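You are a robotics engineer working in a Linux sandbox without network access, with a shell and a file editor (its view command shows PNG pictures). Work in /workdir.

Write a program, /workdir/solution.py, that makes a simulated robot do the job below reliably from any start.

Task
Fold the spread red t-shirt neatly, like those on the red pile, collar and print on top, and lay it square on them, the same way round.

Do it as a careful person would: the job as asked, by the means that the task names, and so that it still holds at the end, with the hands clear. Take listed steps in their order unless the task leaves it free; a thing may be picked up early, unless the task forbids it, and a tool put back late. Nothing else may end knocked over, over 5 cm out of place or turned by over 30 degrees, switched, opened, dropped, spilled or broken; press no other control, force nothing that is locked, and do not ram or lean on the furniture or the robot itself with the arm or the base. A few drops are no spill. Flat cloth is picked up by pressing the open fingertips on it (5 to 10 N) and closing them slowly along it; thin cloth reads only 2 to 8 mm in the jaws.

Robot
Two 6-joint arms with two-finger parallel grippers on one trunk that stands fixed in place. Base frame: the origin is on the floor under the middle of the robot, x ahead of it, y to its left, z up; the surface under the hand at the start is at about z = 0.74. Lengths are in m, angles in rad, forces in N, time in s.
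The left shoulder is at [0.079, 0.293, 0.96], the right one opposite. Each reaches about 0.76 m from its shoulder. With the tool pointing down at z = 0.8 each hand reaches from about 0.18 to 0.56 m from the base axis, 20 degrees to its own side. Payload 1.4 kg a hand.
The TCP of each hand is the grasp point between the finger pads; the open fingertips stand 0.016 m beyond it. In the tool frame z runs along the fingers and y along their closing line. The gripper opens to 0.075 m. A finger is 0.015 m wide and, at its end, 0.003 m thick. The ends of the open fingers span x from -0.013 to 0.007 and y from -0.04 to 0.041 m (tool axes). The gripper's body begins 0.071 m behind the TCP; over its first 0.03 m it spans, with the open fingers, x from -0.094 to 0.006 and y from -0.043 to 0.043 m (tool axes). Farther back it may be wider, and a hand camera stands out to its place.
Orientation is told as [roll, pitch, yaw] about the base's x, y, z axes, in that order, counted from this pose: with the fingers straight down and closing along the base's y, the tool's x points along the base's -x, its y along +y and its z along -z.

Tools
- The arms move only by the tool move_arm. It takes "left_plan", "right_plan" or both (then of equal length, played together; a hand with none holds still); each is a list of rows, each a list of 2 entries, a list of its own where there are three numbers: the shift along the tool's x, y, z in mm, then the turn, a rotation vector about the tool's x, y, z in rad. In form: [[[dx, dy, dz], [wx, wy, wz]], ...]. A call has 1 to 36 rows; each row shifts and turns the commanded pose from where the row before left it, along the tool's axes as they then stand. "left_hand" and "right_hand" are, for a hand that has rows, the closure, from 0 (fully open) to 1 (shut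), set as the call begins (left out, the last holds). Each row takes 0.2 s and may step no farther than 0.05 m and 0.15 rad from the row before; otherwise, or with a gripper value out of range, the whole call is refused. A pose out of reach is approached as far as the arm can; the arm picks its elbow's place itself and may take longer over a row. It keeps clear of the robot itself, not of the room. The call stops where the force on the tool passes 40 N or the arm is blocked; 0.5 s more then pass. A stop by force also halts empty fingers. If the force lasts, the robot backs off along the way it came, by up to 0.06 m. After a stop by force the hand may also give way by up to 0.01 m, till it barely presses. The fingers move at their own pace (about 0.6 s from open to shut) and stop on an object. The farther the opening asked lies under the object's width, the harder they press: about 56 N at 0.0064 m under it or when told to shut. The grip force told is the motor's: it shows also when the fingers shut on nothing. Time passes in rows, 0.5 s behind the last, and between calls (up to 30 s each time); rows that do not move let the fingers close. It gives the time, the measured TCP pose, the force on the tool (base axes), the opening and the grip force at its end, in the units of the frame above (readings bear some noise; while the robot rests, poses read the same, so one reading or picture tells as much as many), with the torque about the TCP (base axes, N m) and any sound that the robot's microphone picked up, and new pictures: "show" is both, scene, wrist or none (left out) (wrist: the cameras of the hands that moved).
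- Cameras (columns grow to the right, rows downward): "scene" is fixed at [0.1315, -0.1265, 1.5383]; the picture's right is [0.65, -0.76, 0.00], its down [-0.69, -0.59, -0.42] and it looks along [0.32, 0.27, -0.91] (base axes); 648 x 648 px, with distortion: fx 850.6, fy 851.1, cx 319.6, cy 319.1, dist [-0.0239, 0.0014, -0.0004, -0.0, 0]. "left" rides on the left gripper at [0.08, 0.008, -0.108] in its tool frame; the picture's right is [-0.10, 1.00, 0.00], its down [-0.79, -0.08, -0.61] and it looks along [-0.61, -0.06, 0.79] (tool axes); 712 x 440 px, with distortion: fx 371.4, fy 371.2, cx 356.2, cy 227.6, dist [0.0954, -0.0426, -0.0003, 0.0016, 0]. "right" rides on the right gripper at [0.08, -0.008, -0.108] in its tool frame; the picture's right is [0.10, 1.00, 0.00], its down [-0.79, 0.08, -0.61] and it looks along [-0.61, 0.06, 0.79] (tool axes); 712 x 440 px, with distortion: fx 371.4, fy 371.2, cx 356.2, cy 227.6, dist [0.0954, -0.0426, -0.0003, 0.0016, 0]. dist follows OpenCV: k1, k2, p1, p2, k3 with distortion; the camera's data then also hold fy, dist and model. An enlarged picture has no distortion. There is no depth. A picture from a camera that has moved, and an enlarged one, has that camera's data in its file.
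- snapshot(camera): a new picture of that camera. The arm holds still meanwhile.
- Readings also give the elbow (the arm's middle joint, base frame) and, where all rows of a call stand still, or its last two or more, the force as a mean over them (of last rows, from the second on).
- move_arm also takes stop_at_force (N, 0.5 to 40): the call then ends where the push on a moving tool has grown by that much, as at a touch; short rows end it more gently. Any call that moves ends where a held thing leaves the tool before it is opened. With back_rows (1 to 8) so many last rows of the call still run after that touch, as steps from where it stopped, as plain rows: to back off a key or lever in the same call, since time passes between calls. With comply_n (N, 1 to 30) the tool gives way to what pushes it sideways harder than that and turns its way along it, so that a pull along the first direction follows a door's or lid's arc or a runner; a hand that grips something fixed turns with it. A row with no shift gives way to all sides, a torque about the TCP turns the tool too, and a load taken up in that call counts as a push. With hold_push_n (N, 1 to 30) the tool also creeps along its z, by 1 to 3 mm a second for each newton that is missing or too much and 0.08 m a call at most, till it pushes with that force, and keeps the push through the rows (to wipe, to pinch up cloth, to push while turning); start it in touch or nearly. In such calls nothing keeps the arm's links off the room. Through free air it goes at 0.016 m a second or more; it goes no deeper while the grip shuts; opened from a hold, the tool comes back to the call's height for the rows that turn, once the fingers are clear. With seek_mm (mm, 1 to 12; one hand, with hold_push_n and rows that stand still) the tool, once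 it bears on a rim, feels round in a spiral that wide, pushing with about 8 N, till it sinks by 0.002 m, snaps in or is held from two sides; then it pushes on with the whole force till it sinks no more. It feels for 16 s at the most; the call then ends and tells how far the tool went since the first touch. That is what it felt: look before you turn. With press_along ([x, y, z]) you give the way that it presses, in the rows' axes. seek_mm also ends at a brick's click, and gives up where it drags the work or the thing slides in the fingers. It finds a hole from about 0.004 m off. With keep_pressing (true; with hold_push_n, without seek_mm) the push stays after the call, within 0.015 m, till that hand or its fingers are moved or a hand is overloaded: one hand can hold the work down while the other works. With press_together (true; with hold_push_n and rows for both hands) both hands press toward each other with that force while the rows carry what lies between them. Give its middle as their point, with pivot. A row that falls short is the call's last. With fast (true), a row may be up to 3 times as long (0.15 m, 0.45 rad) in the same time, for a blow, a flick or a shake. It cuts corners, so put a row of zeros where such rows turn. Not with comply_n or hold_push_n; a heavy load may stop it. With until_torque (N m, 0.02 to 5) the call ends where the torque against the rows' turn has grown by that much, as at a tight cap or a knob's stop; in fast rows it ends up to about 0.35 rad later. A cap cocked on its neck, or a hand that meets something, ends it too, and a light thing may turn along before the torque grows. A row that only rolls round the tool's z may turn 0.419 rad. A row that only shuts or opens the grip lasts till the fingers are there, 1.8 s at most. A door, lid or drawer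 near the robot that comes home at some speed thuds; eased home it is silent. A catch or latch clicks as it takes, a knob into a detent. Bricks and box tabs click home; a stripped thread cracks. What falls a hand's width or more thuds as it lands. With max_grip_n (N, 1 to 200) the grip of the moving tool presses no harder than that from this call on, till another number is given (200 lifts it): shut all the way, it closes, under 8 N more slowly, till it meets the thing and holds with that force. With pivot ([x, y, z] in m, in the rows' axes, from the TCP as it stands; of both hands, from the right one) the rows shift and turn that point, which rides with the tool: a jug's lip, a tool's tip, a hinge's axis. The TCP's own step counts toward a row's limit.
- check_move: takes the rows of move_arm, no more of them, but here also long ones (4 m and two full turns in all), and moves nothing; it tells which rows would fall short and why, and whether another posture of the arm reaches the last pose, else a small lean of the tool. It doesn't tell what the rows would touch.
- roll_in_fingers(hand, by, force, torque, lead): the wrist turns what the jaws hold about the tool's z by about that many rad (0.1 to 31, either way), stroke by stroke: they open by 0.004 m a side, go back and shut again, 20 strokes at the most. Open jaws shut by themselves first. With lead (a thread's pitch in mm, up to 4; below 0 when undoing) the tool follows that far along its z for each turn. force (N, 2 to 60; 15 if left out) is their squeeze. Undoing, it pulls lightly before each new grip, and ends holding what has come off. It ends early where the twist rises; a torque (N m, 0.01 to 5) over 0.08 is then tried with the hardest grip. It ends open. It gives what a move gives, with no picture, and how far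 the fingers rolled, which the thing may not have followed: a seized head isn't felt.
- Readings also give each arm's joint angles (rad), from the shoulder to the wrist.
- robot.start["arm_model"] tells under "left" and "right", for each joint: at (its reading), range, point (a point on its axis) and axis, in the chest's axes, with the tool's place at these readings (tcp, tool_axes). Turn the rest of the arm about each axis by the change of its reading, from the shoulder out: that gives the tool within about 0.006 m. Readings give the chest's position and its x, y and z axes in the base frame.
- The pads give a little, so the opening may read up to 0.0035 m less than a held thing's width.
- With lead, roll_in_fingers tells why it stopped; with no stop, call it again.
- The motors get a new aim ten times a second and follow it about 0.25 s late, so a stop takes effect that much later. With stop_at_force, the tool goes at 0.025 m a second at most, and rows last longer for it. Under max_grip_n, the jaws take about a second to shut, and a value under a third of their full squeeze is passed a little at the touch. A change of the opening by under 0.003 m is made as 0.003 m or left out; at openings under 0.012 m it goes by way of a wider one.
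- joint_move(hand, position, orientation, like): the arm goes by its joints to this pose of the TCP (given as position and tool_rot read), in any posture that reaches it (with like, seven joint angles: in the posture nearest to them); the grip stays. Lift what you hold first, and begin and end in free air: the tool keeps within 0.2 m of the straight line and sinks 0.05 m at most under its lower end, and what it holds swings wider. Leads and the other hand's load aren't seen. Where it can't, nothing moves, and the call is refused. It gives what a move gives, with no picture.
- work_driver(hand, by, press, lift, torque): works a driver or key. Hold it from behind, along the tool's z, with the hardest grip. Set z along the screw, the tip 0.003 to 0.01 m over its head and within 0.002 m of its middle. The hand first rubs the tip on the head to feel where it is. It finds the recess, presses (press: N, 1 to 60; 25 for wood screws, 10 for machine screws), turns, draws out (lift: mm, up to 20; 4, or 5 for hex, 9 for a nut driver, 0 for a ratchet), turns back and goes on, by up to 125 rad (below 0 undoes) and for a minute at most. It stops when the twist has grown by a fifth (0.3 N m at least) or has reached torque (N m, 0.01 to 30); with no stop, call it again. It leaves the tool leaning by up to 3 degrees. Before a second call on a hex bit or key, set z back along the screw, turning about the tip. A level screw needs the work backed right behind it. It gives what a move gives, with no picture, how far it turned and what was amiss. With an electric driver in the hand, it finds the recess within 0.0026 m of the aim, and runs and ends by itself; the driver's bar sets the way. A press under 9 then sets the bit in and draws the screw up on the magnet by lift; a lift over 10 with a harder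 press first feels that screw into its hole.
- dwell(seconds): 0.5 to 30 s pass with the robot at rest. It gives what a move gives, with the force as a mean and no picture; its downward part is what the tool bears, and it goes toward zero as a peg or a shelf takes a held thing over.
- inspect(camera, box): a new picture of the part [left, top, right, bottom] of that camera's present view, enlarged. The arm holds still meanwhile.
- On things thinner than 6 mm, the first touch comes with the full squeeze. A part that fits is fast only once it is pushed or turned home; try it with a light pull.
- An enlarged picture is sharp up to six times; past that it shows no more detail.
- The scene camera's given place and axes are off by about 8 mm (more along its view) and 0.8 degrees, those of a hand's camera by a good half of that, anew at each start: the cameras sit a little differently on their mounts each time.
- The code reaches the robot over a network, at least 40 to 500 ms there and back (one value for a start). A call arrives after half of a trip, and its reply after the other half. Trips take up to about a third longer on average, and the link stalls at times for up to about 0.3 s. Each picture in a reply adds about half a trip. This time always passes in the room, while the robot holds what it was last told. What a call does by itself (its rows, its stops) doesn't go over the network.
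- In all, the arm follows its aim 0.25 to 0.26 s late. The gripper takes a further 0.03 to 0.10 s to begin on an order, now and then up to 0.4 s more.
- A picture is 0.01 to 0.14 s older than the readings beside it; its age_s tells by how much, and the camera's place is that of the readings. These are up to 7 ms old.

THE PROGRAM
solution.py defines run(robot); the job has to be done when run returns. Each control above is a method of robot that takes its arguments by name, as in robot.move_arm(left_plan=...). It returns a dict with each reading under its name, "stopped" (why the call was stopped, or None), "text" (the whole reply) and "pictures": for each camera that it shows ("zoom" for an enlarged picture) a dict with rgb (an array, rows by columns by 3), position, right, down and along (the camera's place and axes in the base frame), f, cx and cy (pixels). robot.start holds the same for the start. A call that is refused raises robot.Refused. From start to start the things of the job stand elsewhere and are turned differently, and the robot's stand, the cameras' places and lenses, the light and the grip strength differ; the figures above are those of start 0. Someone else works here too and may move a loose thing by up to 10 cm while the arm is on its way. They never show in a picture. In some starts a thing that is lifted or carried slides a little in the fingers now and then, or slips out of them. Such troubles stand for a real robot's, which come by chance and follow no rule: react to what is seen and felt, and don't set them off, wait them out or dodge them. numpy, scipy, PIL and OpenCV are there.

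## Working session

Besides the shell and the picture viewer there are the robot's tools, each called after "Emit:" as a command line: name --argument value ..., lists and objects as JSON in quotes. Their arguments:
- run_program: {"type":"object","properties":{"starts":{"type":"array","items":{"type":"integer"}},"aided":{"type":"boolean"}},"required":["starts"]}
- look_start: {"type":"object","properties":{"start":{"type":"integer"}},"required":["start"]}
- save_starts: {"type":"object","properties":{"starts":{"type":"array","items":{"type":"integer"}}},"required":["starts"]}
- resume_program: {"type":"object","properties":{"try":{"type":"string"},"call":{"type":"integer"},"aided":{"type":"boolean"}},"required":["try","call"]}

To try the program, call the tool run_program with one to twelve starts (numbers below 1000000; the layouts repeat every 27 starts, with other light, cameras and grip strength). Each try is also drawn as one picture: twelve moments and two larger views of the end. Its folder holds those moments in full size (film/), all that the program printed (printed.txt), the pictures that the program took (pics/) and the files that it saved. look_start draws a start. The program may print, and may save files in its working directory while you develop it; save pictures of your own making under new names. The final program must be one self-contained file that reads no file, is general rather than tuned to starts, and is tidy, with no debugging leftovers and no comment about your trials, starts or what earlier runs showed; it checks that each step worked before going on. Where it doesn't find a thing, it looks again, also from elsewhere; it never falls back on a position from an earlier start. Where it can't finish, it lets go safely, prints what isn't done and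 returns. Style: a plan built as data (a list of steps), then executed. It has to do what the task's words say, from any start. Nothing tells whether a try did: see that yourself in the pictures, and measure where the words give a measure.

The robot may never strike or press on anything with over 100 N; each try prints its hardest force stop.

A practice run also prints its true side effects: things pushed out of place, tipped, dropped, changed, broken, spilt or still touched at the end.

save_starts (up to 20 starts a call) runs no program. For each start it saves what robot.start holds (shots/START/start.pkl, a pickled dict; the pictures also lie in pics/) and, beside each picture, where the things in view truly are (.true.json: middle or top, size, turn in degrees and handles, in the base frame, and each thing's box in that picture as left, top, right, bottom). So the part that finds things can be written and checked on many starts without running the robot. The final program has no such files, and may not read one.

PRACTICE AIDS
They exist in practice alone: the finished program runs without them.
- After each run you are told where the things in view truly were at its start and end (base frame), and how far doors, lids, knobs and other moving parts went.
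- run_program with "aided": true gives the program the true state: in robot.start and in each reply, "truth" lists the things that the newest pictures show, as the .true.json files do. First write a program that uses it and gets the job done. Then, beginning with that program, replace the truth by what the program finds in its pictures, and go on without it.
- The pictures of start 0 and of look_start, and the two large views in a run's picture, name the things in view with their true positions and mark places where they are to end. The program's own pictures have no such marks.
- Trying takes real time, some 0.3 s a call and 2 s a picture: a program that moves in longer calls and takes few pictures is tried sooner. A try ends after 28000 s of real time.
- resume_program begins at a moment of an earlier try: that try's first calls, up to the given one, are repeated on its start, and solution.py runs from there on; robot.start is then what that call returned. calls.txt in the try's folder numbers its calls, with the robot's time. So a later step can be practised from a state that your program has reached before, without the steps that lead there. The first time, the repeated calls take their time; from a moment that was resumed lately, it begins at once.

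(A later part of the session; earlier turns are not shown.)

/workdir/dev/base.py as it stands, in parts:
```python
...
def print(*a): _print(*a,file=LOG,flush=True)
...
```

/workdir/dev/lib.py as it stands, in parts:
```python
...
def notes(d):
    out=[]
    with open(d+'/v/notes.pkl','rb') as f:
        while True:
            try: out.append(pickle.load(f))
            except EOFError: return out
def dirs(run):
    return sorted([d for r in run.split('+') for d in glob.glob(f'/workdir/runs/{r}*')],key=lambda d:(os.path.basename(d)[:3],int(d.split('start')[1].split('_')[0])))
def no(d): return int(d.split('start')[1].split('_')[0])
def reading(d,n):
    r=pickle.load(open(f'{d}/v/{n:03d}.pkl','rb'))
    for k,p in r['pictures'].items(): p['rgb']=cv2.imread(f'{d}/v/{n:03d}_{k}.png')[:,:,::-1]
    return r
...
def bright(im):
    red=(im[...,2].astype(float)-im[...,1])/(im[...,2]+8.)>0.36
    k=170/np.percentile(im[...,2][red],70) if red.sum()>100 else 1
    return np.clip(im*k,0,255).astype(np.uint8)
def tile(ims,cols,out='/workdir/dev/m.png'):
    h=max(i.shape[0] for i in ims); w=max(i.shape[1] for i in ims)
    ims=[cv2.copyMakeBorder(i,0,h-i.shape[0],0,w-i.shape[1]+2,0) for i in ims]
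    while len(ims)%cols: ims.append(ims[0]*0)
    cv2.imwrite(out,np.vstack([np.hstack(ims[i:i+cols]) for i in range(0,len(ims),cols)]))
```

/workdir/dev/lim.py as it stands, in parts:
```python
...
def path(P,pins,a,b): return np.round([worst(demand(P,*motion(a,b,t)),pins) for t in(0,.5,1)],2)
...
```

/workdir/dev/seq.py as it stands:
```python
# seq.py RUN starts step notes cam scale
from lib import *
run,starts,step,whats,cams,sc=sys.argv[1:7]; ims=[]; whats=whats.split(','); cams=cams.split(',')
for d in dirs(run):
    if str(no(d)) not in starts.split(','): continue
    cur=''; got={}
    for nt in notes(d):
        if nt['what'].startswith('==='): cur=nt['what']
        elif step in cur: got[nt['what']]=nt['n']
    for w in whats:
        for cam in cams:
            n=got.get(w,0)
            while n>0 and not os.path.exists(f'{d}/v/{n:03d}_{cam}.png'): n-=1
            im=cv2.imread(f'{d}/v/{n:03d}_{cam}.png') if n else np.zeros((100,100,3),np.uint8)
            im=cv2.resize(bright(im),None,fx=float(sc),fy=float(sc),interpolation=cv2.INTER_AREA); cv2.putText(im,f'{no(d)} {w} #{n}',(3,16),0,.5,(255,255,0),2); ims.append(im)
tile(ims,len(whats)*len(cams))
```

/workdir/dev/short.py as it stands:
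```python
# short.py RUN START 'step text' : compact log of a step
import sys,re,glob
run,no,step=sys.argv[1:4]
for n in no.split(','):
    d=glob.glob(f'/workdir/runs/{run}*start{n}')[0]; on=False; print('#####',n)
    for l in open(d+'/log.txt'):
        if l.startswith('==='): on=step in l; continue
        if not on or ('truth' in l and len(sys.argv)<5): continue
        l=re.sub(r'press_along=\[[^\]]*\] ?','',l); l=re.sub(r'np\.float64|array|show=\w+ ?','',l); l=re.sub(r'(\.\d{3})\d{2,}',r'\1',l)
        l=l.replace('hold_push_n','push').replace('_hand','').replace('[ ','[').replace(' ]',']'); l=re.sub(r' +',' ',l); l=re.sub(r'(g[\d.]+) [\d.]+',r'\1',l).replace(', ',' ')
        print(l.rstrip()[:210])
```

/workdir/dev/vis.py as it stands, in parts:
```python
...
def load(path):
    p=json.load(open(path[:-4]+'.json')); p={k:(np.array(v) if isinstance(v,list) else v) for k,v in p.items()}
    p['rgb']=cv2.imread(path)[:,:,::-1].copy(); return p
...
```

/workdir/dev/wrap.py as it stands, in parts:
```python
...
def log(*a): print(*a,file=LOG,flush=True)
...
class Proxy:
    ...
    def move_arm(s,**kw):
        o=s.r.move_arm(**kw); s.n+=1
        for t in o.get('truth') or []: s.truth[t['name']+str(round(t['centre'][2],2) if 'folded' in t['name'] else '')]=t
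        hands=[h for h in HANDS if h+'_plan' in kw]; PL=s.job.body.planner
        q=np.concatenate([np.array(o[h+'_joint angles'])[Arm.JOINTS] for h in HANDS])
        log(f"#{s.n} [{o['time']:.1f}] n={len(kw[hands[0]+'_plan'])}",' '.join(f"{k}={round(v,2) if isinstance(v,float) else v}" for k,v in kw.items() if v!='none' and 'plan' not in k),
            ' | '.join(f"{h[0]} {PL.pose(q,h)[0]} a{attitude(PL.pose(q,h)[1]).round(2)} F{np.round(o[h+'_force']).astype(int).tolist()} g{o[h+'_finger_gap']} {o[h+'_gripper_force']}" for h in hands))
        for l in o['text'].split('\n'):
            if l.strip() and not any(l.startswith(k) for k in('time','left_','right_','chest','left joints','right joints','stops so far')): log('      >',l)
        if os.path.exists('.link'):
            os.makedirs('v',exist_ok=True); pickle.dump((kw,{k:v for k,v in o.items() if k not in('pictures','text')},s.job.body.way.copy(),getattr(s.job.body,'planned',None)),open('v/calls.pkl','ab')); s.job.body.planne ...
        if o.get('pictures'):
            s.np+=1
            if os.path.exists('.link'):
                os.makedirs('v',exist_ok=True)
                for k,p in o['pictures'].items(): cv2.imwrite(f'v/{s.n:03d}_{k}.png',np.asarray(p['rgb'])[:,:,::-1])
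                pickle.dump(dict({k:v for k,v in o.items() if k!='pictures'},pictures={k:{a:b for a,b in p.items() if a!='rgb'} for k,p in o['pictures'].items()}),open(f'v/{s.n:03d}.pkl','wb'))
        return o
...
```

View /workdir/dev/a.png

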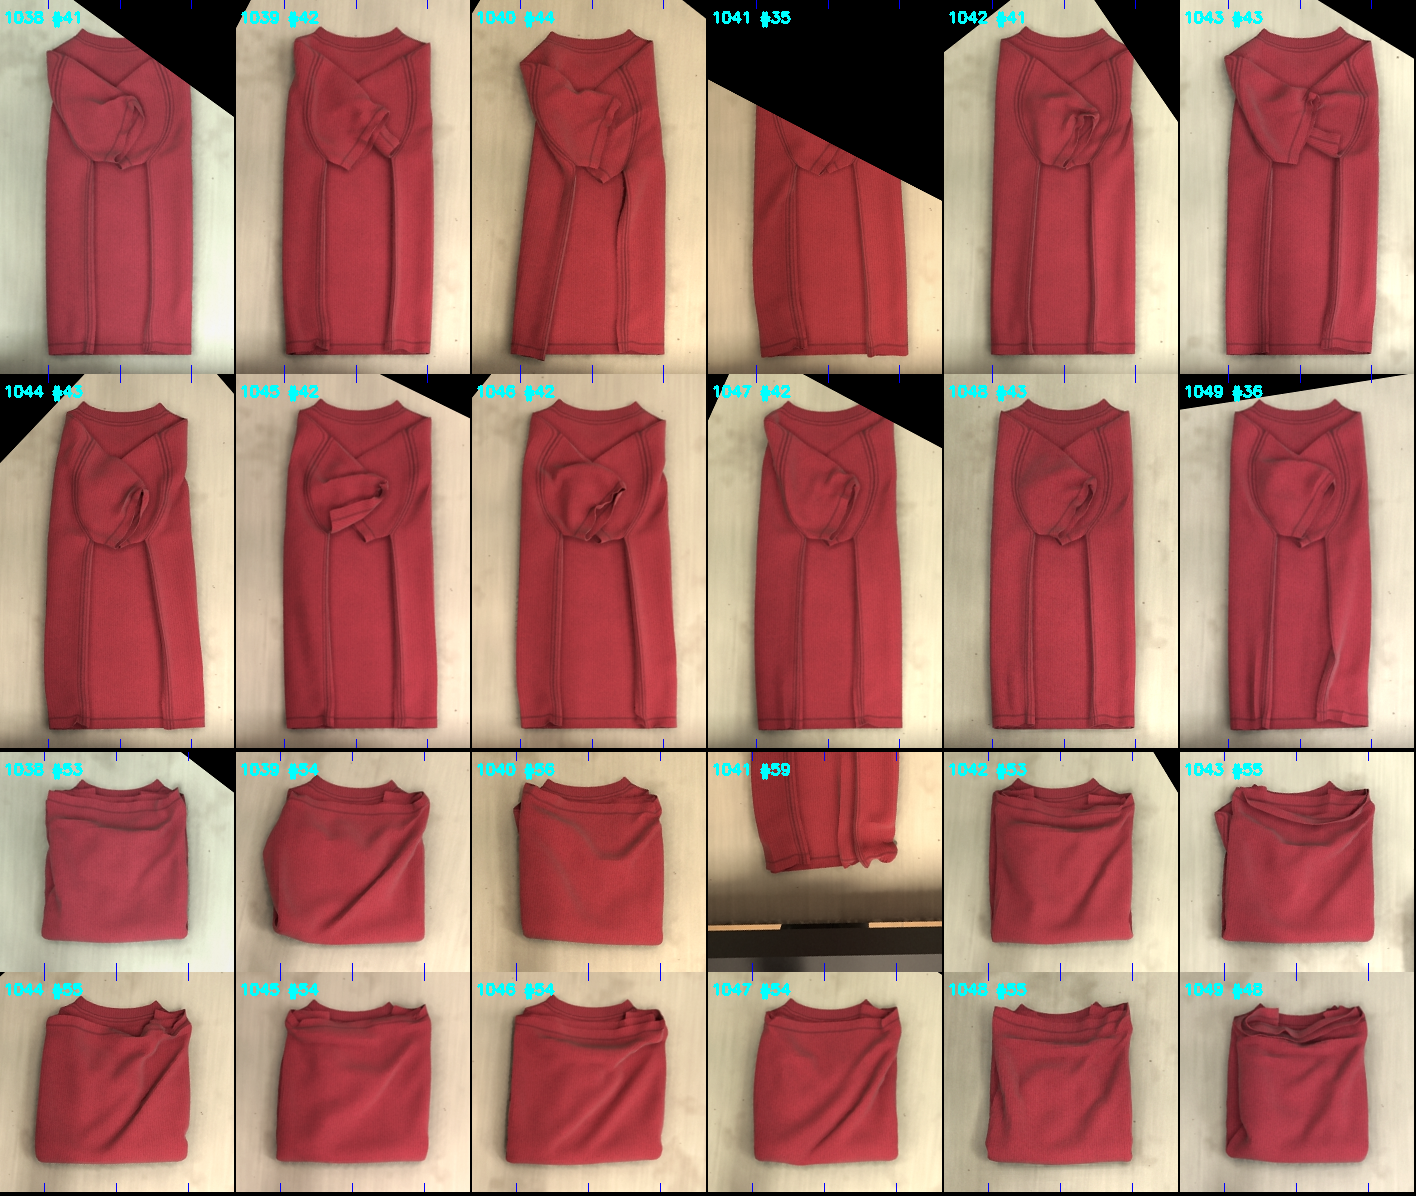

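View /workdir/dev/m.png

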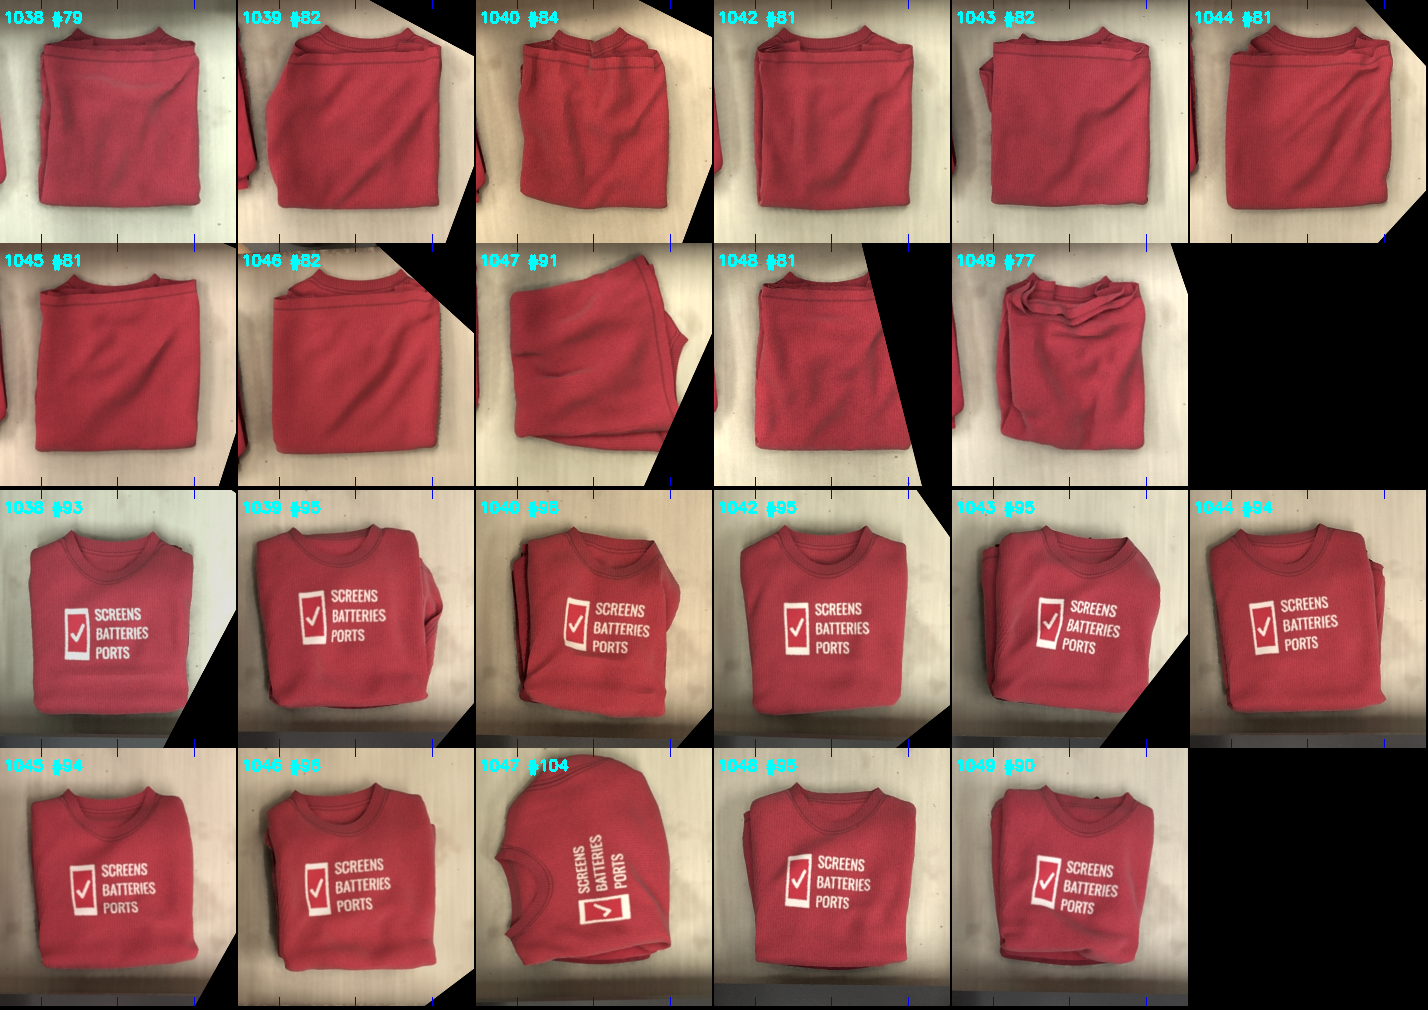

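```bash
cd /workdir && python3 dev/short.py 024 1041 'fold the left' t | cut -c1-230; python3 dev/short.py 024 1041 'fold the hem' t | head -16 | cut -c1-230; python3 dev/short.py 024 1047 'turn the' t | cut -c1-230; grep -B3 -A4 ">" runs/024_start1048/log.txt | cut -c1-250 | head -30
```

```text
##### 1041
#25 [74.0] n=18 left=0.52 right=0.52 l [0.597 0.212 0.766] a[0.51 -0.05 0.35] F[-5 1 0] g0.0362 | r [0.258 0.124 0.764] a[-0.08 -0.05 -0.1] F[-1 -2 0] g0.0356
 * hover {'right': ((0.93) ([-0.015 0.004])) 'left': ((1.0) ([0.001 0.005]))} shirt [0.237 -0.053 0.009 1. 1. 0.111 0.1 ]
#26 [75.9] n=3 l [0.599 0.219 0.758] a[0.54 -0.06 0.33] F[1 0 0] g0.0362 | r [0.243 0.129 0.757] a[-0.12 -0.05 -0.22] F[2 2 0] g0.0356
#27 [78.8] n=10 push=6 l [0.6 0.221 0.744] a[0.53 -0.06 0.32] F[-8 1 5] g0.0364 | r [0.24 0.13 0.737] a[-0.12 -0.05 -0.22] F[1 -2 4] g0.0356
#28 [80.5] n=4 push=6 l [0.599 0.222 0.743] a[0.53 -0.06 0.31] F[-8 1 7] g0.0364 | r [0.24 0.131 0.737] a[-0.12 -0.05 -0.22] F[1 -1 6] g0.0356
#29 [82.2] n=4 push=6 left=1.0 right=1.0 l [0.618 0.213 0.744] a[0.54 -0.08 0.33] F[-10 2 7] g0.002 | r [0.237 0.126 0.737] a[-0.13 -0.02 -0.23] F[3 2 6] g0.002
 * pinched 0.8664 {'left': ([0.385 0.252]) 'right': ([0.003 0.166])} {'left': ([0.372 0.251]) 'right': ([0.02  0.162])} shirt [0.234 -0.04 0.004 1. 1. 0.111 0.1 ]
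 truth in own frame: own [[-0.005 -0.056] [0.002 0.17] [0.379 0.264] [0.365 0.067]] neck [0.474 0.006] top 0.758
#30 [85.2] n=7 l [0.615 0.163 0.813] a[0.3 -0.07 0.49] F[4 0 -1] g0.002 | r [0.235 0.105 0.765] a[0. -0.02 -0.03] F[2 3 -1] g0.002
#31 [88.6] n=12 l [0.598 -0.025 0.824] a[-0.44 -0.05 0.71] F[-8 5 1] g0.0018 | r [0.25 0.031 0.777] a[-0.02 0.05 -0.02] F[2 3 0] g0.002
#32 [91.0] n=7 l [0.593 -0.052 0.772] a[-0.57 -0.12 0.72] F[-7 4 2] g0.0018 | r [0.255 0.023 0.762] a[-0.08 0.18 -0.16] F[0 0 2] g0.002
 * over {'left': ([-0.001 0. ]) 'right': ([0.002 0.001])} shirt [0.234 -0.04 0.004 1. 1. 0.111 0.1 ]
 truth in own frame: own [[-0.005 -0.056] [0.013 0.069] [0.352 -0.014] [0.36 0.066]] neck [0.472 0.01] top 0.783
#33 [92.8] n=4 left=0.73 right=0.73 l [0.592 -0.07 0.773] a[-0.59 -0.15 0.77] F[-7 5 1] g0.0198 | r [0.253 0.004 0.763] a[-0.09 0.22 -0.14] F[2 3 -2] g0.02
#34 [94.3] n=3 l [0.592 -0.077 0.861] a[-0.59 -0.17 0.84] F[7 -4 0] g0.0198 | r [0.253 -0.003 0.851] a[-0.1 0.28 -0.11] F[0 0 -1] g0.02
#35 [97.9] n=13 l [0.329 0.439 0.95] a[-1.1 0. -0.] F[3 0 1] g0.0198 | r [0.33 -0.44 0.947] a[1.1 0.01 0.01] F[1 -1 0] g0.02
 * look 0.9375 shirt [0.233 -0.031 -0.009 0.114 0.107 0.12 0.101]
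 truth in own frame: own [[-0.004 -0.065] [0.008 0.041] [0.346 -0.034] [0.361 0.062]] neck [0.473 0.007] top 0.768
##### 1041
#36 [102.0] n=12 left=0.47 right=0.47 l [0.24 0.065 0.767] a[-1.58 0.04 0.45] F[0 -1 1] g0.0398 | r [0.238 -0.132 0.764] a[1.56 -0.05 0.44] F[0 -1 2] g0.04
 * hover {'right': ((1.0) ([-0.006 0. ])) 'left': ((1.0) ([0.004 0. ]))} shirt [0.233 -0.031 -0.009 0.114 0.107 0.12 0.101]
#37 [103.5] n=1 l [0.244 0.063 0.757] a[-1.59 0.05 0.45] F[0 0 2] g0.0398 | r [0.233 -0.13 0.757] a[1.48 -0.05 0.37] F[-1 -3 1] g0.04
#38 [106.4] n=10 push=6 l [0.245 0.064 0.745] a[-1.58 0.05 0.45] F[-2 2 10] g0.04 | r [0.237 -0.127 0.744] a[1.47 -0.06 0.38] F[-3 -3 7] g0.0398
#39 [108.1] n=4 push=6 l [0.245 0.064 0.745] a[-1.59 0.05 0.45] F[-2 2 10] g0.04 | r [0.238 -0.127 0.744] a[1.47 -0.06 0.38] F[-3 -2 9] g0.0398
#40 [110.2] n=4 push=6 left=1.0 right=1.0 l [0.234 0.065 0.743] a[-1.59 0. 0.45] F[-4 3 10] g0.0 | r [0.245 -0.124 0.745] a[1.47 -0.09 0.39] F[-1 -2 9] g0.0036
 * pinched 0.9847 {'left': ([-0.001 0.095]) 'right': ([0.013 -0.093])} {'left': ([0.027 0.095]) 'right': ([0.032 -0.096])} shirt [0.233 -0.03 -0.014 0.114 0.107 0.12 0.101]
 truth in own frame: own [[0.007 -0.077] [0.003 0.036] [0.345 -0.033] [0.36 0.063]] neck [0.472 0.009] top 0.769
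#41 [112.6] n=4 left=0.6 right=0.6 l [0.223 0.065 0.745] a[-1.57 -0.07 0.45] F[0 0 -1] g0.03 | r [0.235 -0.123 0.748] a[1.46 -0.05 0.4] F[-1 0 -2] g0.0304
#42 [114.2] n=3 l [0.221 0.065 0.835] a[-1.57 -0.07 0.46] F[-2 2 -1] g0.03 | r [0.231 -0.123 0.836] a[1.46 -0.05 0.4] F[1 0 -2] g0.0304
#43 [116.9] n=9 l [0.33 0.439 0.949] a[-1.1 -0. 0.] F[-4 -2 -2] g0.03 | r [0.328 -0.439 0.948] a[1.1 0. 0.] F[-4 2 -1] g0.0304
 * look 0.9317 shirt [0.235 -0.033 0. 0.116 0.104 0.116 0.104]
 truth in own frame: own [[-0.005 -0.064] [0.003 0.042] [0.343 -0.035] [0.359 0.061]] neck [0.47 0.005] top 0.768
#44 [121.0] n=12 left=0.41 right=0.41 l [0.244 0.066 0.764] a[-1.57 0.05 0.45] F[-1 1 4] g0.044 | r [0.245 -0.131 0.764] a[1.57 -0.04 0.44] F[-1 0 2] g0.0444
 * hover {'right': ((0.91) ([-0.003 0.001])) 'left': ((1.0) ([0.001 0. ]))} shirt [0.235 -0.033 0. 0.116 0.104 0.116 0.104]
##### 1047
#55 [127.0] n=15 left=0.92 right=0.92 l [0.53 0.031 0.779] a[-1.57 0.15 0.25] F[-1 1 2] g0.0054 | r [0.383 -0.111 0.778] a[0.01 0.12 0.06] F[0 -1 2] g0.0058
#56 [129.6] n=10 push=3 l [0.532 0.026 0.752] a[-1.57 0.16 0.25] F[-5 3 2] g0.0053 | r [0.38 -0.11 0.748] a[0.01 0.12 0.06] F[0 0 1] g0.0058
#57 [131.0] n=4 push=3 l [0.533 0.026 0.747] a[-1.57 0.16 0.26] F[-4 2 3] g0.0054 | r [0.38 -0.11 0.745] a[0.01 0.12 0.06] F[1 0 4] g0.0058
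#58 [132.4] n=4 push=3 l [0.533 0.025 0.746] a[-1.57 0.16 0.26] F[-3 2 5] g0.0054 | r [0.381 -0.11 0.745] a[0.01 0.12 0.07] F[0 0 6] g0.0058
 * spots {'left': ([0.075 0.075]) 'right': ([-0.09  -0.045])} {'left': ([0.078 0.07]) 'right': ([-0.09  -0.046])} shirt [0.465 -0.054 0.119 0.227 0.212 0.023]
#59 [136.7] n=17 push=2 l [0.384 0.099 0.738] a[-0.02 -0.15 0.21] F[8 -1 3] g0.0053 | r [0.454 -0.054 0.744] a[1.53 0.04 0.07] F[-6 -5 3] g0.0058
#60 [137.9] n=3 push=2 l [0.35 0.11 0.736] a[-0.02 -0.11 0.1] F[7 -2 3] g0.0053 | r [0.458 -0.047 0.744] a[1.56 0.03 0.09] F[-3 -4 3] g0.0058
#61 [139.4] n=4 l [0.351 0.109 0.799] a[-0.01 -0.13 0.13] F[0 2 -2] g0.0054 | r [0.456 -0.046 0.814] a[1.56 0.01 0.11] F[3 1 -1] g0.0058
#62 [142.3] n=10 l [0.328 0.441 0.943] a[-1.1 -0.01 -0.01] F[-4 -3 -3] g0.0054 | r [0.328 -0.439 0.943] a[1.09 -0. -0.01] F[0 1 -1] g0.0058
 * look 0.7678 shirt [0.491 0.026 2.237 0.213 0.23 0.025]
 truth in own frame: own [[-0.077 -0.127] [0.083 -0.085] [-0.054 -0.016] [0.039 -0.019]] neck [-0.017 -0.128] top 0.783 corners [[-0.098 0.096] [-0.116 -0.122] [0.104 -0.093] [0.094 0.105]]
#63 [145.9] n=14 left=0.92 right=0.92 l [0.516 0.139 0.778] a[-1.25 -0.03 0.15] F[0 0 1] g0.0054 | r [0.427 -0.041 0.777] a[0.32 0.11 0.07] F[-2 -2 0] g0.0058
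#64 [148.5] n=10 push=3 l [0.516 0.138 0.748] a[-1.25 -0.03 0.15] F[-1 0 2] g0.0053 | r [0.427 -0.04 0.75] a[0.32 0.11 0.08] F[0 0 1] g0.0058
#65 [149.9] n=4 push=3 l [0.515 0.137 0.745] a[-1.25 -0.03 0.15] F[0 0 4] g0.0053 | r [0.426 -0.039 0.741] a[0.32 0.11 0.07] F[0 -1 4] g0.0058
#66 [151.3] n=4 push=3 l [0.515 0.137 0.744] a[-1.25 -0.03 0.15] F[-1 0 5] g0.0053 | r [0.426 -0.039 0.741] a[0.32 0.11 0.07] F[-1 -1 4] g0.0058
 * spots {'left': ([0.075 -0.09]) 'right': ([-0.015 0.09])} {'left': ([0.073 -0.087]) 'right': ([-0.011 0.092])} shirt [0.491 0.026 2.237 0.213 0.23 0.025]
#67 [155.0] n=15 push=2 l [0.306 0.219 0.741] a[-0.35 -0.15 0.1] F[0 -1 10] g0.0053 | r [0.366 0.041 0.742] a[1.22 0.06 0.13] F[2 0 6] g0.0058
#68 [156.0] n=2 push=2 l [0.27 0.228 0.741] a[-0.31 -0.16 -0.03] F[2 -1 11] g0.0053 | r [0.361 0.048 0.742] a[1.25 0.08 0.15] F[1 -1 4] g0.0058
#69 [157.2] n=3 l [0.269 0.23 0.815] a[-0.31 -0.16 -0.03] F[-3 1 -2] g0.0054 | r [0.363 0.047 0.812] a[1.25 0.07 0.15] F[-1 0 -1] g0.0058
#70 [160.2] n=12 l [0.33 0.438 0.945] a[-1.1 -0. -0.01] F[-5 -2 -2] g0.0054 | r [0.328 -0.44 0.944] a[1.1 0.01 -0. ] F[-2 1 -1] g0.0058
 * look 0.6174 shirt [0.375 0.128 2.908 0.22 0.231 0.047]
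 truth in own frame: own [[-0.067 -0.133] [0.112 -0.065] [-0.053 -0.018] [0.035 -0.013]] neck [-0.021 -0.121] top 0.779 corners [[-0.109 0.098] [-0.117 -0.115] [0.141 -0.077] [0.088 0.12]]
#71 [163.9] n=14 left=0.92 right=0.92 l [0.323 0.233 0.777] a[-0.91 -0.05 0.08] F[0 -1 1] g0.0054 | r [0.37 0.038 0.775] a[0.67 0.09 0.01] F[-6 -6 0] g0.0058
#72 [166.5] n=10 push=3 l [0.321 0.233 0.756] a[-0.91 -0.05 0.07] F[0 1 1] g0.0054 | r [0.369 0.039 0.747] a[0.67 0.09 0.01] F[-5 -5 2] g0.0058
#73 [167.9] n=4 push=3 l [0.321 0.232 0.748] a[-0.92 -0.05 0.07] F[0 1 1] g0.0054 | r [0.369 0.04 0.741] a[0.67 0.09 0.02] F[0 -1 4] g0.0058
#74 [169.2] n=4 push=3 l [0.322 0.231 0.742] a[-0.91 -0.05 0.08] F[-1 0 4] g0.0054 | r [0.369 0.04 0.741] a[0.67 0.09 0.02] F[-1 -3 5] g0.0058
#75 [170.6] n=4 push=3 l [0.321 0.231 0.741] a[-0.91 -0.05 0.07] F[0 1 5] g0.0054 | r [0.369 0.041 0.741] a[0.67 0.09 0.02] F[-1 -1 5] g0.0058
 * spots {'left': ([0.075 -0.09]) 'right': ([-0.015 0.09])} {'left': ([0.077 -0.088]) 'right': ([-0.014 0.086])} shirt [0.375 0.128 2.908 0.22 0.231 0.047]
#76 [172.0] n=4 push=2 l [0.299 0.224 0.741] a[-0.69 0.02 0.15] F[4 1 7] g0.0053 | r [0.365 0.047 0.741] a[0.89 0.1 0.02] F[-2 -2 5] g0.0058
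#77 [173.0] n=2 push=2 l [0.277 0.225 0.741] a[-0.7 -0.01 0.1] F[3 0 7] g0.0053 | r [0.363 0.053 0.741] a[0.91 0.09 0.03] F[3 0 6] g0.0058
#78 [174.2] n=3 l [0.281 0.224 0.818] a[-0.7 -0. 0.12] F[0 1 -2] g0.0054 | r [0.364 0.053 0.811] a[0.9 0.09 0.09] F[-2 -3 -1] g0.0058
#79 [177.2] n=12 l [0.327 0.44 0.946] a[-1.1 -0. -0.] F[-3 -2 -2] g0.0054 | r [0.329 -0.438 0.944] a[1.1 -0. -0.] F[-3 0 -2] g0.0058
 * look 0.7195 shirt [0.352 0.139 3.187 0.23 0.227 0.068]
 truth in own frame: own [[-0.079 -0.124] [0.106 -0.072] [-0.057 -0.01] [0.031 -0.012]] neck [-0.032 -0.116] top 0.777 corners [[0.095 0.115] [-0.103 0.111] [-0.127 -0.103] [0.133 -0.083]]
#73 [179.7] n=10 hold_push_n=3 press_along=[0.10841829066578078, -0.0026218961816902512, 0.9941019061995218] r [ 0.317 -0.716  0.738] a[-1.57  0.    0.11] F[2, -3, 3] g0.0749 0.1
#74 [181.1] n=4 hold_push_n=3 press_along=[0.11099332575713713, -0.004133671095421832, 0.993812554962275] r [ 0.317 -0.716  0.738] a[-1.57  0.    0.11] F[0, 1, 4] g0.0749 0.0
#75 [188.8] n=35  r [ 0.331 -0.287  0.739] a[-1.57  0.04 -0.1 ] F[0, 0, 0] g0.0749 0.1
      > stopped in row 35 (right hand): the force on the tool passed its limit at 40 N (the readings are from after the stop); the commanded pose is now the measured one
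#76 [189.8] n=2  r [ 0.317 -0.243  0.747] a[-1.58 -0.01 -0.14] F[3, -2, -2] g0.0749 0.0
#77 [191.5] n=5  r [ 0.317 -0.287  0.9  ] a[-1.56 -0.   -0.16] F[0, 1, -2] g0.0749 0.1
#78 [196.8] n=23 show=both l [0.33  0.439 0.95 ] a[-1.1  0.  -0. ] F[0, 1, 0] g0.0057 0.1 | r [ 0.33  -0.439  0.949] a[ 1.1   0.01 -0.  ] F[5, 0, 1] g0.0749 0.1
#79 [200.4] n=12 show=wrist left_hand=0.92 l [ 0.277 -0.059  0.967] a[-1.07  0.01  0.13] F[-4, 6, -4] g0.0057 0.0 | r [ 0.33  -0.439  0.95 ] a[1.1 0.  0. ] F[2, 0, 1] g0.0749 0.1
```

```bash
cd /workdir && cat dev/pinches.py; python3 dev/short.py 024 1041 'fold the hem' | tail -22 | cut -c1-200; cd dev; python3 seq.py 024 1041 'fold the hem' hover,pinched left,right 0.5; cp m.png m1.png; python3 - <<'EOF'
from lib import *
d=glob.glob('/workdir/runs/024*1041')[0]
ims=[]
for n in (36,40):
    for c in ('left','right'):
        ims.append(cv2.resize(bright(cv2.imread(f'{d}/v/{n:03d}_{c}.png')),None,fx=.5,fy=.5,interpolation=cv2.INTER_AREA))
d=glob.glob('/workdir/runs/024*1047')[0]
for n in (54,62,70,79):
    ims.append(cv2.resize(bright(cv2.imread(f'{d}/v/{n:03d}_scene.png')),None,fx=.55,fy=.55,interpolation=cv2.INTER_AREA))
tile(ims,4)
EOF
```

```text
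import sys,re,glob
sys.path.insert(0,'/workdir/dev'); from lib import dirs,no
for d in dirs(sys.argv[1]):
    L=open(d+'/log.txt').read().split('\n'); step=''; out=[]
    for i,l in enumerate(L):
        if l.startswith('==='): step=l[4:22]
        if '* hover' in l: hov=re.sub(r'np\.float64|array|[\(\)\{\}\',]','',l.split('hover')[1].split('shirt')[0]); hov=re.sub(' +',' ',hov)
        if 'left_hand=1.0' in l and 'hold_push' in l:
            z=re.findall(r'[lr] \[ ?[-\d.]+ +[-\d.]+ +([-\d.]+) *\]',l); a=re.findall(r'a\[([^\]]*)\]',l); gs=re.findall(r' g([\d.]+)',l); op=re.findall(r' g([\d.]+)',L[i-1])
            print(no(d),step,'op',op[0][:5],'z',z,'a',[re.sub(' +',' ',x) for x in a],'gap',gs,'FAIL' if min(map(float,gs))<0.0005 else '',hov)
#44 [121.0] n=12 left=0.41 right=0.41 l [0.244 0.066 0.764] a[-1.57 0.05 0.45] F[-1 1 4] g0.044 | r [0.245 -0.131 0.764] a[1.57 -0.04 0.44] F[-1 0 2] g0.0444
 * hover {'right': ((0.91) ([-0.003 0.001])) 'left': ((1.0) ([0.001 0. ]))} shirt [0.235 -0.033 0. 0.116 0.104 0.116 0.104]
#45 [122.6] n=1 l [0.244 0.065 0.755] a[-1.57 0.04 0.44] F[-1 2 2] g0.044 | r [0.242 -0.13 0.755] a[1.57 -0.04 0.45] F[0 -1 2] g0.0444
#46 [125.4] n=10 push=6 l [0.247 0.062 0.744] a[-1.57 0.05 0.45] F[-2 2 10] g0.044 | r [0.243 -0.128 0.744] a[1.57 -0.05 0.45] F[-2 -2 10] g0.0444
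#47 [127.1] n=4 push=6 l [0.247 0.061 0.744] a[-1.57 0.05 0.45] F[-1 2 9] g0.044 | r [0.243 -0.127 0.744] a[1.57 -0.05 0.45] F[-2 -2 10] g0.0444
#48 [130.0] n=4 push=6 left=1.0 right=1.0 l [0.237 0.062 0.743] a[-1.57 -0. 0.46] F[-4 2 9] g0.0 | r [0.252 -0.121 0.746] a[1.57 -0.08 0.48] F[-2 -1 9] g0.0042
 * pinched 0.9962 {'left': ([0.001 0.09]) 'right': ([0.019 -0.093])} {'left': ([0.033 0.094]) 'right': ([0.033 -0.096])} shirt [0.235 -0.028 -0.02 0.116 0.104 0.116 0.104]
#49 [132.3] n=4 left=0.6 right=0.6 l [0.228 0.062 0.744] a[-1.56 -0.04 0.46] F[0 0 -2] g0.03 | r [0.245 -0.118 0.747] a[1.57 -0.09 0.49] F[3 0 -1] g0.0304
#50 [133.8] n=3 l [0.226 0.059 0.834] a[-1.56 -0.04 0.47] F[2 -1 -2] g0.03 | r [0.238 -0.119 0.833] a[1.57 -0.08 0.48] F[0 0 -2] g0.0304
#51 [136.8] n=10 l [0.328 0.442 0.948] a[-1.1 -0. -0.] F[-4 -2 -2] g0.03 | r [0.33 -0.439 0.945] a[1.1 0. 0.] F[-3 2 -1] g0.0304
 * look 0.9121 shirt [0.236 -0.03 -0.012 0.115 0.103 0.112 0.109]
#52 [140.8] n=12 left=0.36 right=0.36 l [0.25 0.065 0.765] a[-1.58 0.04 0.44] F[0 0 2] g0.048 | r [0.245 -0.124 0.765] a[1.56 -0.03 0.44] F[1 0 1] g0.0482
 * hover {'right': ((0.5) ([-0.002 0. ])) 'left': ((1.0) ([0.002 0. ]))} shirt [0.236 -0.03 -0.012 0.115 0.103 0.112 0.109]
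#53 [142.3] n=1 l [0.25 0.066 0.755] a[-1.58 0.04 0.44] F[0 -1 2] g0.048 | r [0.245 -0.122 0.755] a[1.56 -0.04 0.45] F[2 1 0] g0.0482
#54 [145.2] n=10 push=6 l [0.251 0.066 0.744] a[-1.58 0.04 0.44] F[0 2 10] g0.048 | r [0.246 -0.121 0.745] a[1.56 -0.05 0.45] F[-2 -2 8] g0.0482
#55 [146.9] n=4 push=6 l [0.25 0.065 0.745] a[-1.58 0.04 0.45] F[0 2 9] g0.048 | r [0.246 -0.121 0.745] a[1.56 -0.05 0.45] F[-3 -2 8] g0.0482
#56 [150.0] n=4 push=6 left=1.0 right=1.0 l [0.249 0.064 0.743] a[-1.58 0.03 0.46] F[-1 3 10] g0.0 | r [0.255 -0.114 0.746] a[1.56 -0.08 0.48] F[-1 -1 7] g0.0048
 * pinched 0.9958 {'left': ([0.013 0.089]) 'right': ([0.026 -0.089])} {'left': ([0.035 0.095]) 'right': ([0.035 -0.091])} shirt [0.233 -0.024 -0.033 0.115 0.103 0.112 0.109]
#57 [152.3] n=4 left=0.6 right=0.6 l [0.244 0.061 0.744] a[-1.57 0.06 0.47] F[2 -1 -1] g0.0298 | r [0.249 -0.111 0.747] a[1.56 -0.1 0.49] F[2 0 0] g0.0296
#58 [153.8] n=3 l [0.24 0.062 0.833] a[-1.58 0.06 0.47] F[-1 2 -1] g0.03 | r [0.245 -0.112 0.836] a[1.55 -0.1 0.49] F[-1 -1 -2] g0.0296
#59 [156.6] n=9 l [0.327 0.441 0.947] a[-1.1 -0. -0.01] F[-4 -1 -2] g0.03 | r [0.33 -0.439 0.945] a[1.1 0. -0.] F[-3 1 -1] g0.0296
 * look 0.8838 shirt [0.235 -0.023 -0.035 0.114 0.104 0.106 0.113]
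```

View /workdir/dev/m.png

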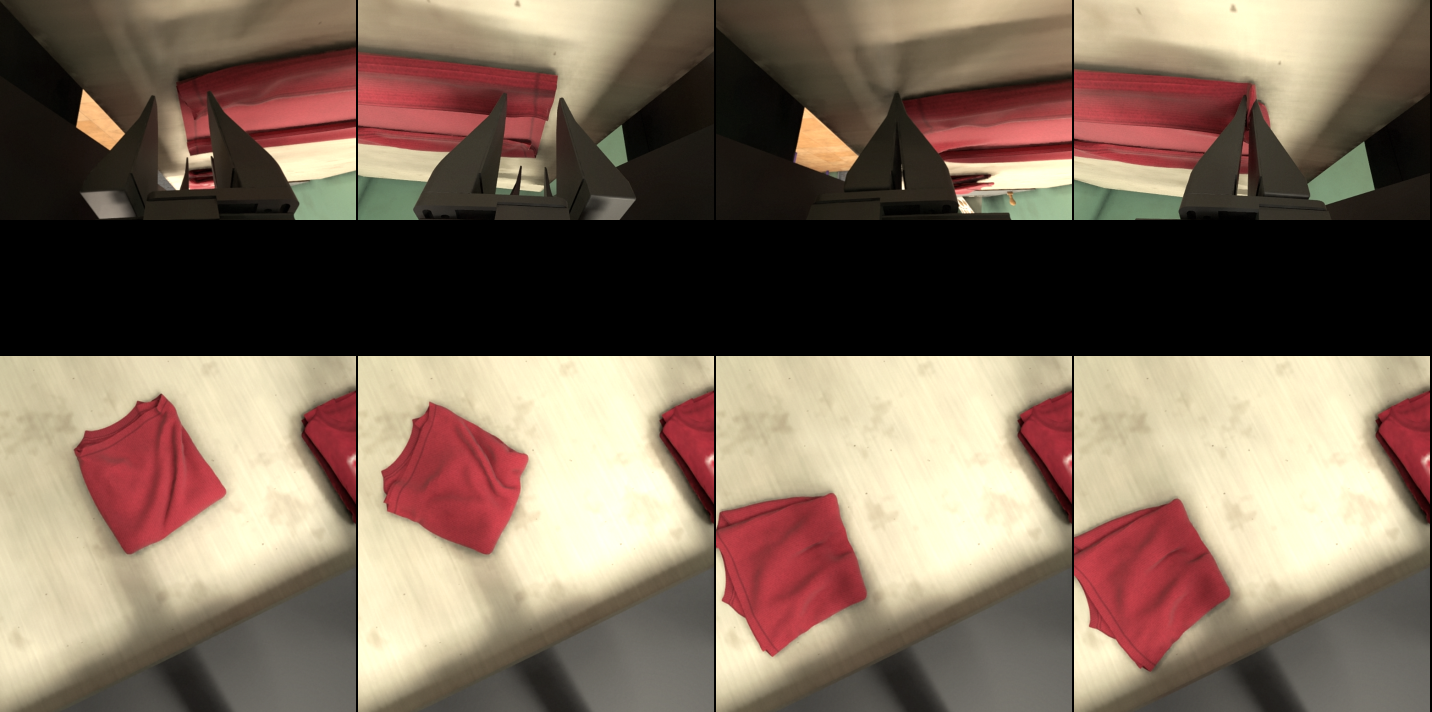

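```bash
cd /workdir/dev && cat > pstat.py <<'EOF'
import sys,re
from lib import *
rows={}
for d in dirs(sys.argv[1]):
    L=[l for l in open(d+'/log.txt').read().split('\n') if l.startswith(('#','==='))]; step=''
    def P(l): return [(np.array(a.split(),float),np.array(b.split(),float),float(g)) for a,b,g in re.findall(r'[lr] \[([^\]]*)\] a\[([^\]]*)\] F\[[^\]]*\] g([\d.]+)',l)]
    for i,l in enumerate(L):
        if l.startswith('==='): step=l[4:18]; continue
        if 'left_hand=1.0' in l and 'hold_push' in l:
            for h,(p0,a0,g0),(p1,a1,g1) in zip('lr',P(L[i-1]),P(l)):
                y=np.array([-np.sin(a0[0]),np.cos(a0[0])])
                outer={'fold the right':-1,'fold the left ':1,'fold the hem u':{'l':-1,'r':1}[h],'lay the shirt ':{'l':1,'r':-1}[h]}[step]
                sh=(p1-p0)[:2]@y*outer
                rows.setdefault((step,h),[]).append((round(sh*1000),round(g1*1e4),no(d),round((p1-p0)[2]*1000)))
for k,v in rows.items():
    print(k); print('  ',' '.join(f'{a}:{b}' + (f'({n})' if b<15 or (('hem' in k[0] or 'lay' in k[0]) and b<30) else '') for a,b,n,dz in sorted(v)))
EOF
python3 pstat.py 022+023+024
```

```text
('fold the right', 'l')
   -14:20 -13:22 -11:13(1021) -10:12(1046) -10:14(1003) -10:17 -10:19 -10:19 -10:20 -10:21 -10:23 -9:17 -9:21 -9:21 -9:22 -9:22 -9:23 -8:15 -8:19 -8:20 -8:21 -7:20 -7:20 -7:20 -7:22 -7:23 -7:23 -6:22 -6:23 -6:23 -6:24 -5:20 -4:18 -4:20 -3:20 -3:24
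('fold the right', 'r')
   -19:23 -18:20 -18:21 -18:21 -18:21 -17:22 -17:22 -17:23 -17:24 -17:24 -17:25 -17:27 -16:18 -16:19 -16:20 -16:20 -16:20 -16:20 -16:20 -16:20 -16:22 -16:23 -16:26 -16:28 -15:21 -15:21 -15:22 -15:22 -15:22 -14:20 -14:21 -14:22 -14:23 -14:24 -13:21 -12:26
('fold the left ', 'l')
   -21:29 -20:20 -19:20 -19:20 -19:20 -19:21 -19:21 -19:27 -18:0(1002) -18:18 -18:19 -18:20 -18:21 -18:21 -18:21 -18:22 -18:23 -18:23 -17:17 -17:19 -17:19 -17:20 -17:20 -17:20 -17:20 -17:22 -17:22 -17:22 -17:22 -17:22 -17:28 -16:14(1004) -16:20 -16:20 -16:21 -15:21 -15:22 -15:23
('fold the left ', 'r')
   -12:21 -12:29 -11:20 -10:18 -10:19 -10:20 -10:21 -9:20 -9:22 -9:22 -9:23 -9:23 -8:19 -8:19 -8:20 -8:20 -8:21 -8:22 -7:17 -7:19 -7:20 -7:20 -7:22 -7:22 -7:23 -7:23 -6:0(1031) -6:20 -6:20 -6:20 -6:21 -6:21 -6:22 -6:22 -6:22 -5:20 -5:20 -5:22
('fold the hem u', 'l')
   -8:15(1039) -8:24(1003) -7:29(1012) -7:36 -7:39 -6:16(1020) -6:18(1044) -6:32 -6:33 -6:35 -6:37 -6:39 -6:39 -5:23(1026) -5:24(1035) -5:26(1040) -5:29(1033) -5:34 -5:34 -5:35 -5:42 -5:43 -4:18(1046) -4:26(1002) -4:29(1029) -4:32 -4:32 -4:37 -4:42 -3:24(1049) -3:32 -2:17(1047) -2:19(1034) -2:32 0:35 1:0(1041) 6:0(1020) 10:0(1020) 10:0(1041) 11:0(1041)
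('fold the hem u', 'r')
   -9:42 -9:48 -8:28(1031) -8:30 -8:30 -8:31 -8:34 -7:31 -7:32 -7:34 -7:36 -6:22(1021) -6:26(1037) -6:29(1026) -6:32 -6:32 -6:34 -6:37 -5:23(1040) -5:24(1012) -5:28(1028) -5:29(1016) -5:29(1042) -5:30 -5:31 -5:32 -5:33 -5:34 -5:34 -5:34 -5:35 -5:36 -5:39 -4:20(1020) -4:24(1007) -4:27(1001) -4:31 -4:31 -4:32 -3:25(1030)
('lay the shirt ', 'l')
   -6:52 -5:39 -4:46 -4:49 -4:49 -3:43 -3:51 -3:55 -3:55 -2:34 -2:40 -2:47 -2:47 -1:32 -1:46 -1:69 0:61 1:19(1001) 1:20(1020) 1:79 2:75 3:49 4:37
('lay the shirt ', 'r')
   -1:49 -1:73 0:20(1047) 0:44 0:45 0:46 0:50 0:51 0:51 0:52 0:54 0:60 1:27(1020) 1:36 1:43 1:49 1:55 2:50 2:65 3:52 3:54 3:58 3:70
```

```bash
cd /workdir/dev && cat > pv.py <<'EOF'
# pv.py RUN 'step' start:hand ... : hover, pinched, later close-ups at the fingertips
from lib import *
run,step=sys.argv[1:3]; ims=[]; whats=os.environ.get('W','hover,pinched,lifted').split(',')
for a in sys.argv[3:]:
    s,h=a.split(':'); cam={'l':'left','r':'right'}[h]
    d=[d for d in dirs(run) if no(d)==int(s)][0]; cur=''; got={}
    for nt in notes(d):
        if nt['what'].startswith('==='): cur=nt['what']
        elif step in cur: got.setdefault(nt['what'],nt['n'])
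    for w in whats:
        n=got.get(w)
        if n is None or not os.path.exists(f'{d}/v/{n:03d}_{cam}.png'): ims.append(np.zeros((10,10,3),np.uint8)); continue
        im=bright(cv2.imread(f'{d}/v/{n:03d}_{cam}.png'))[110:330,235:480].copy()
        g=pickle.load(open(f'{d}/v/{n:03d}.pkl','rb'))[cam+'_finger_gap']
        cv2.putText(im,f'{a} {w} {g}',(3,14),0,.45,(255,255,0),1); ims.append(im)
tile(ims,6)
EOF
python3 pv.py 024+023 'fold the hem' 1039:l 1044:l 1046:l 1047:l 1034:l 1040:l 1038:l 1042:l 1045:l 1048:l
```

```text
(no output)
```

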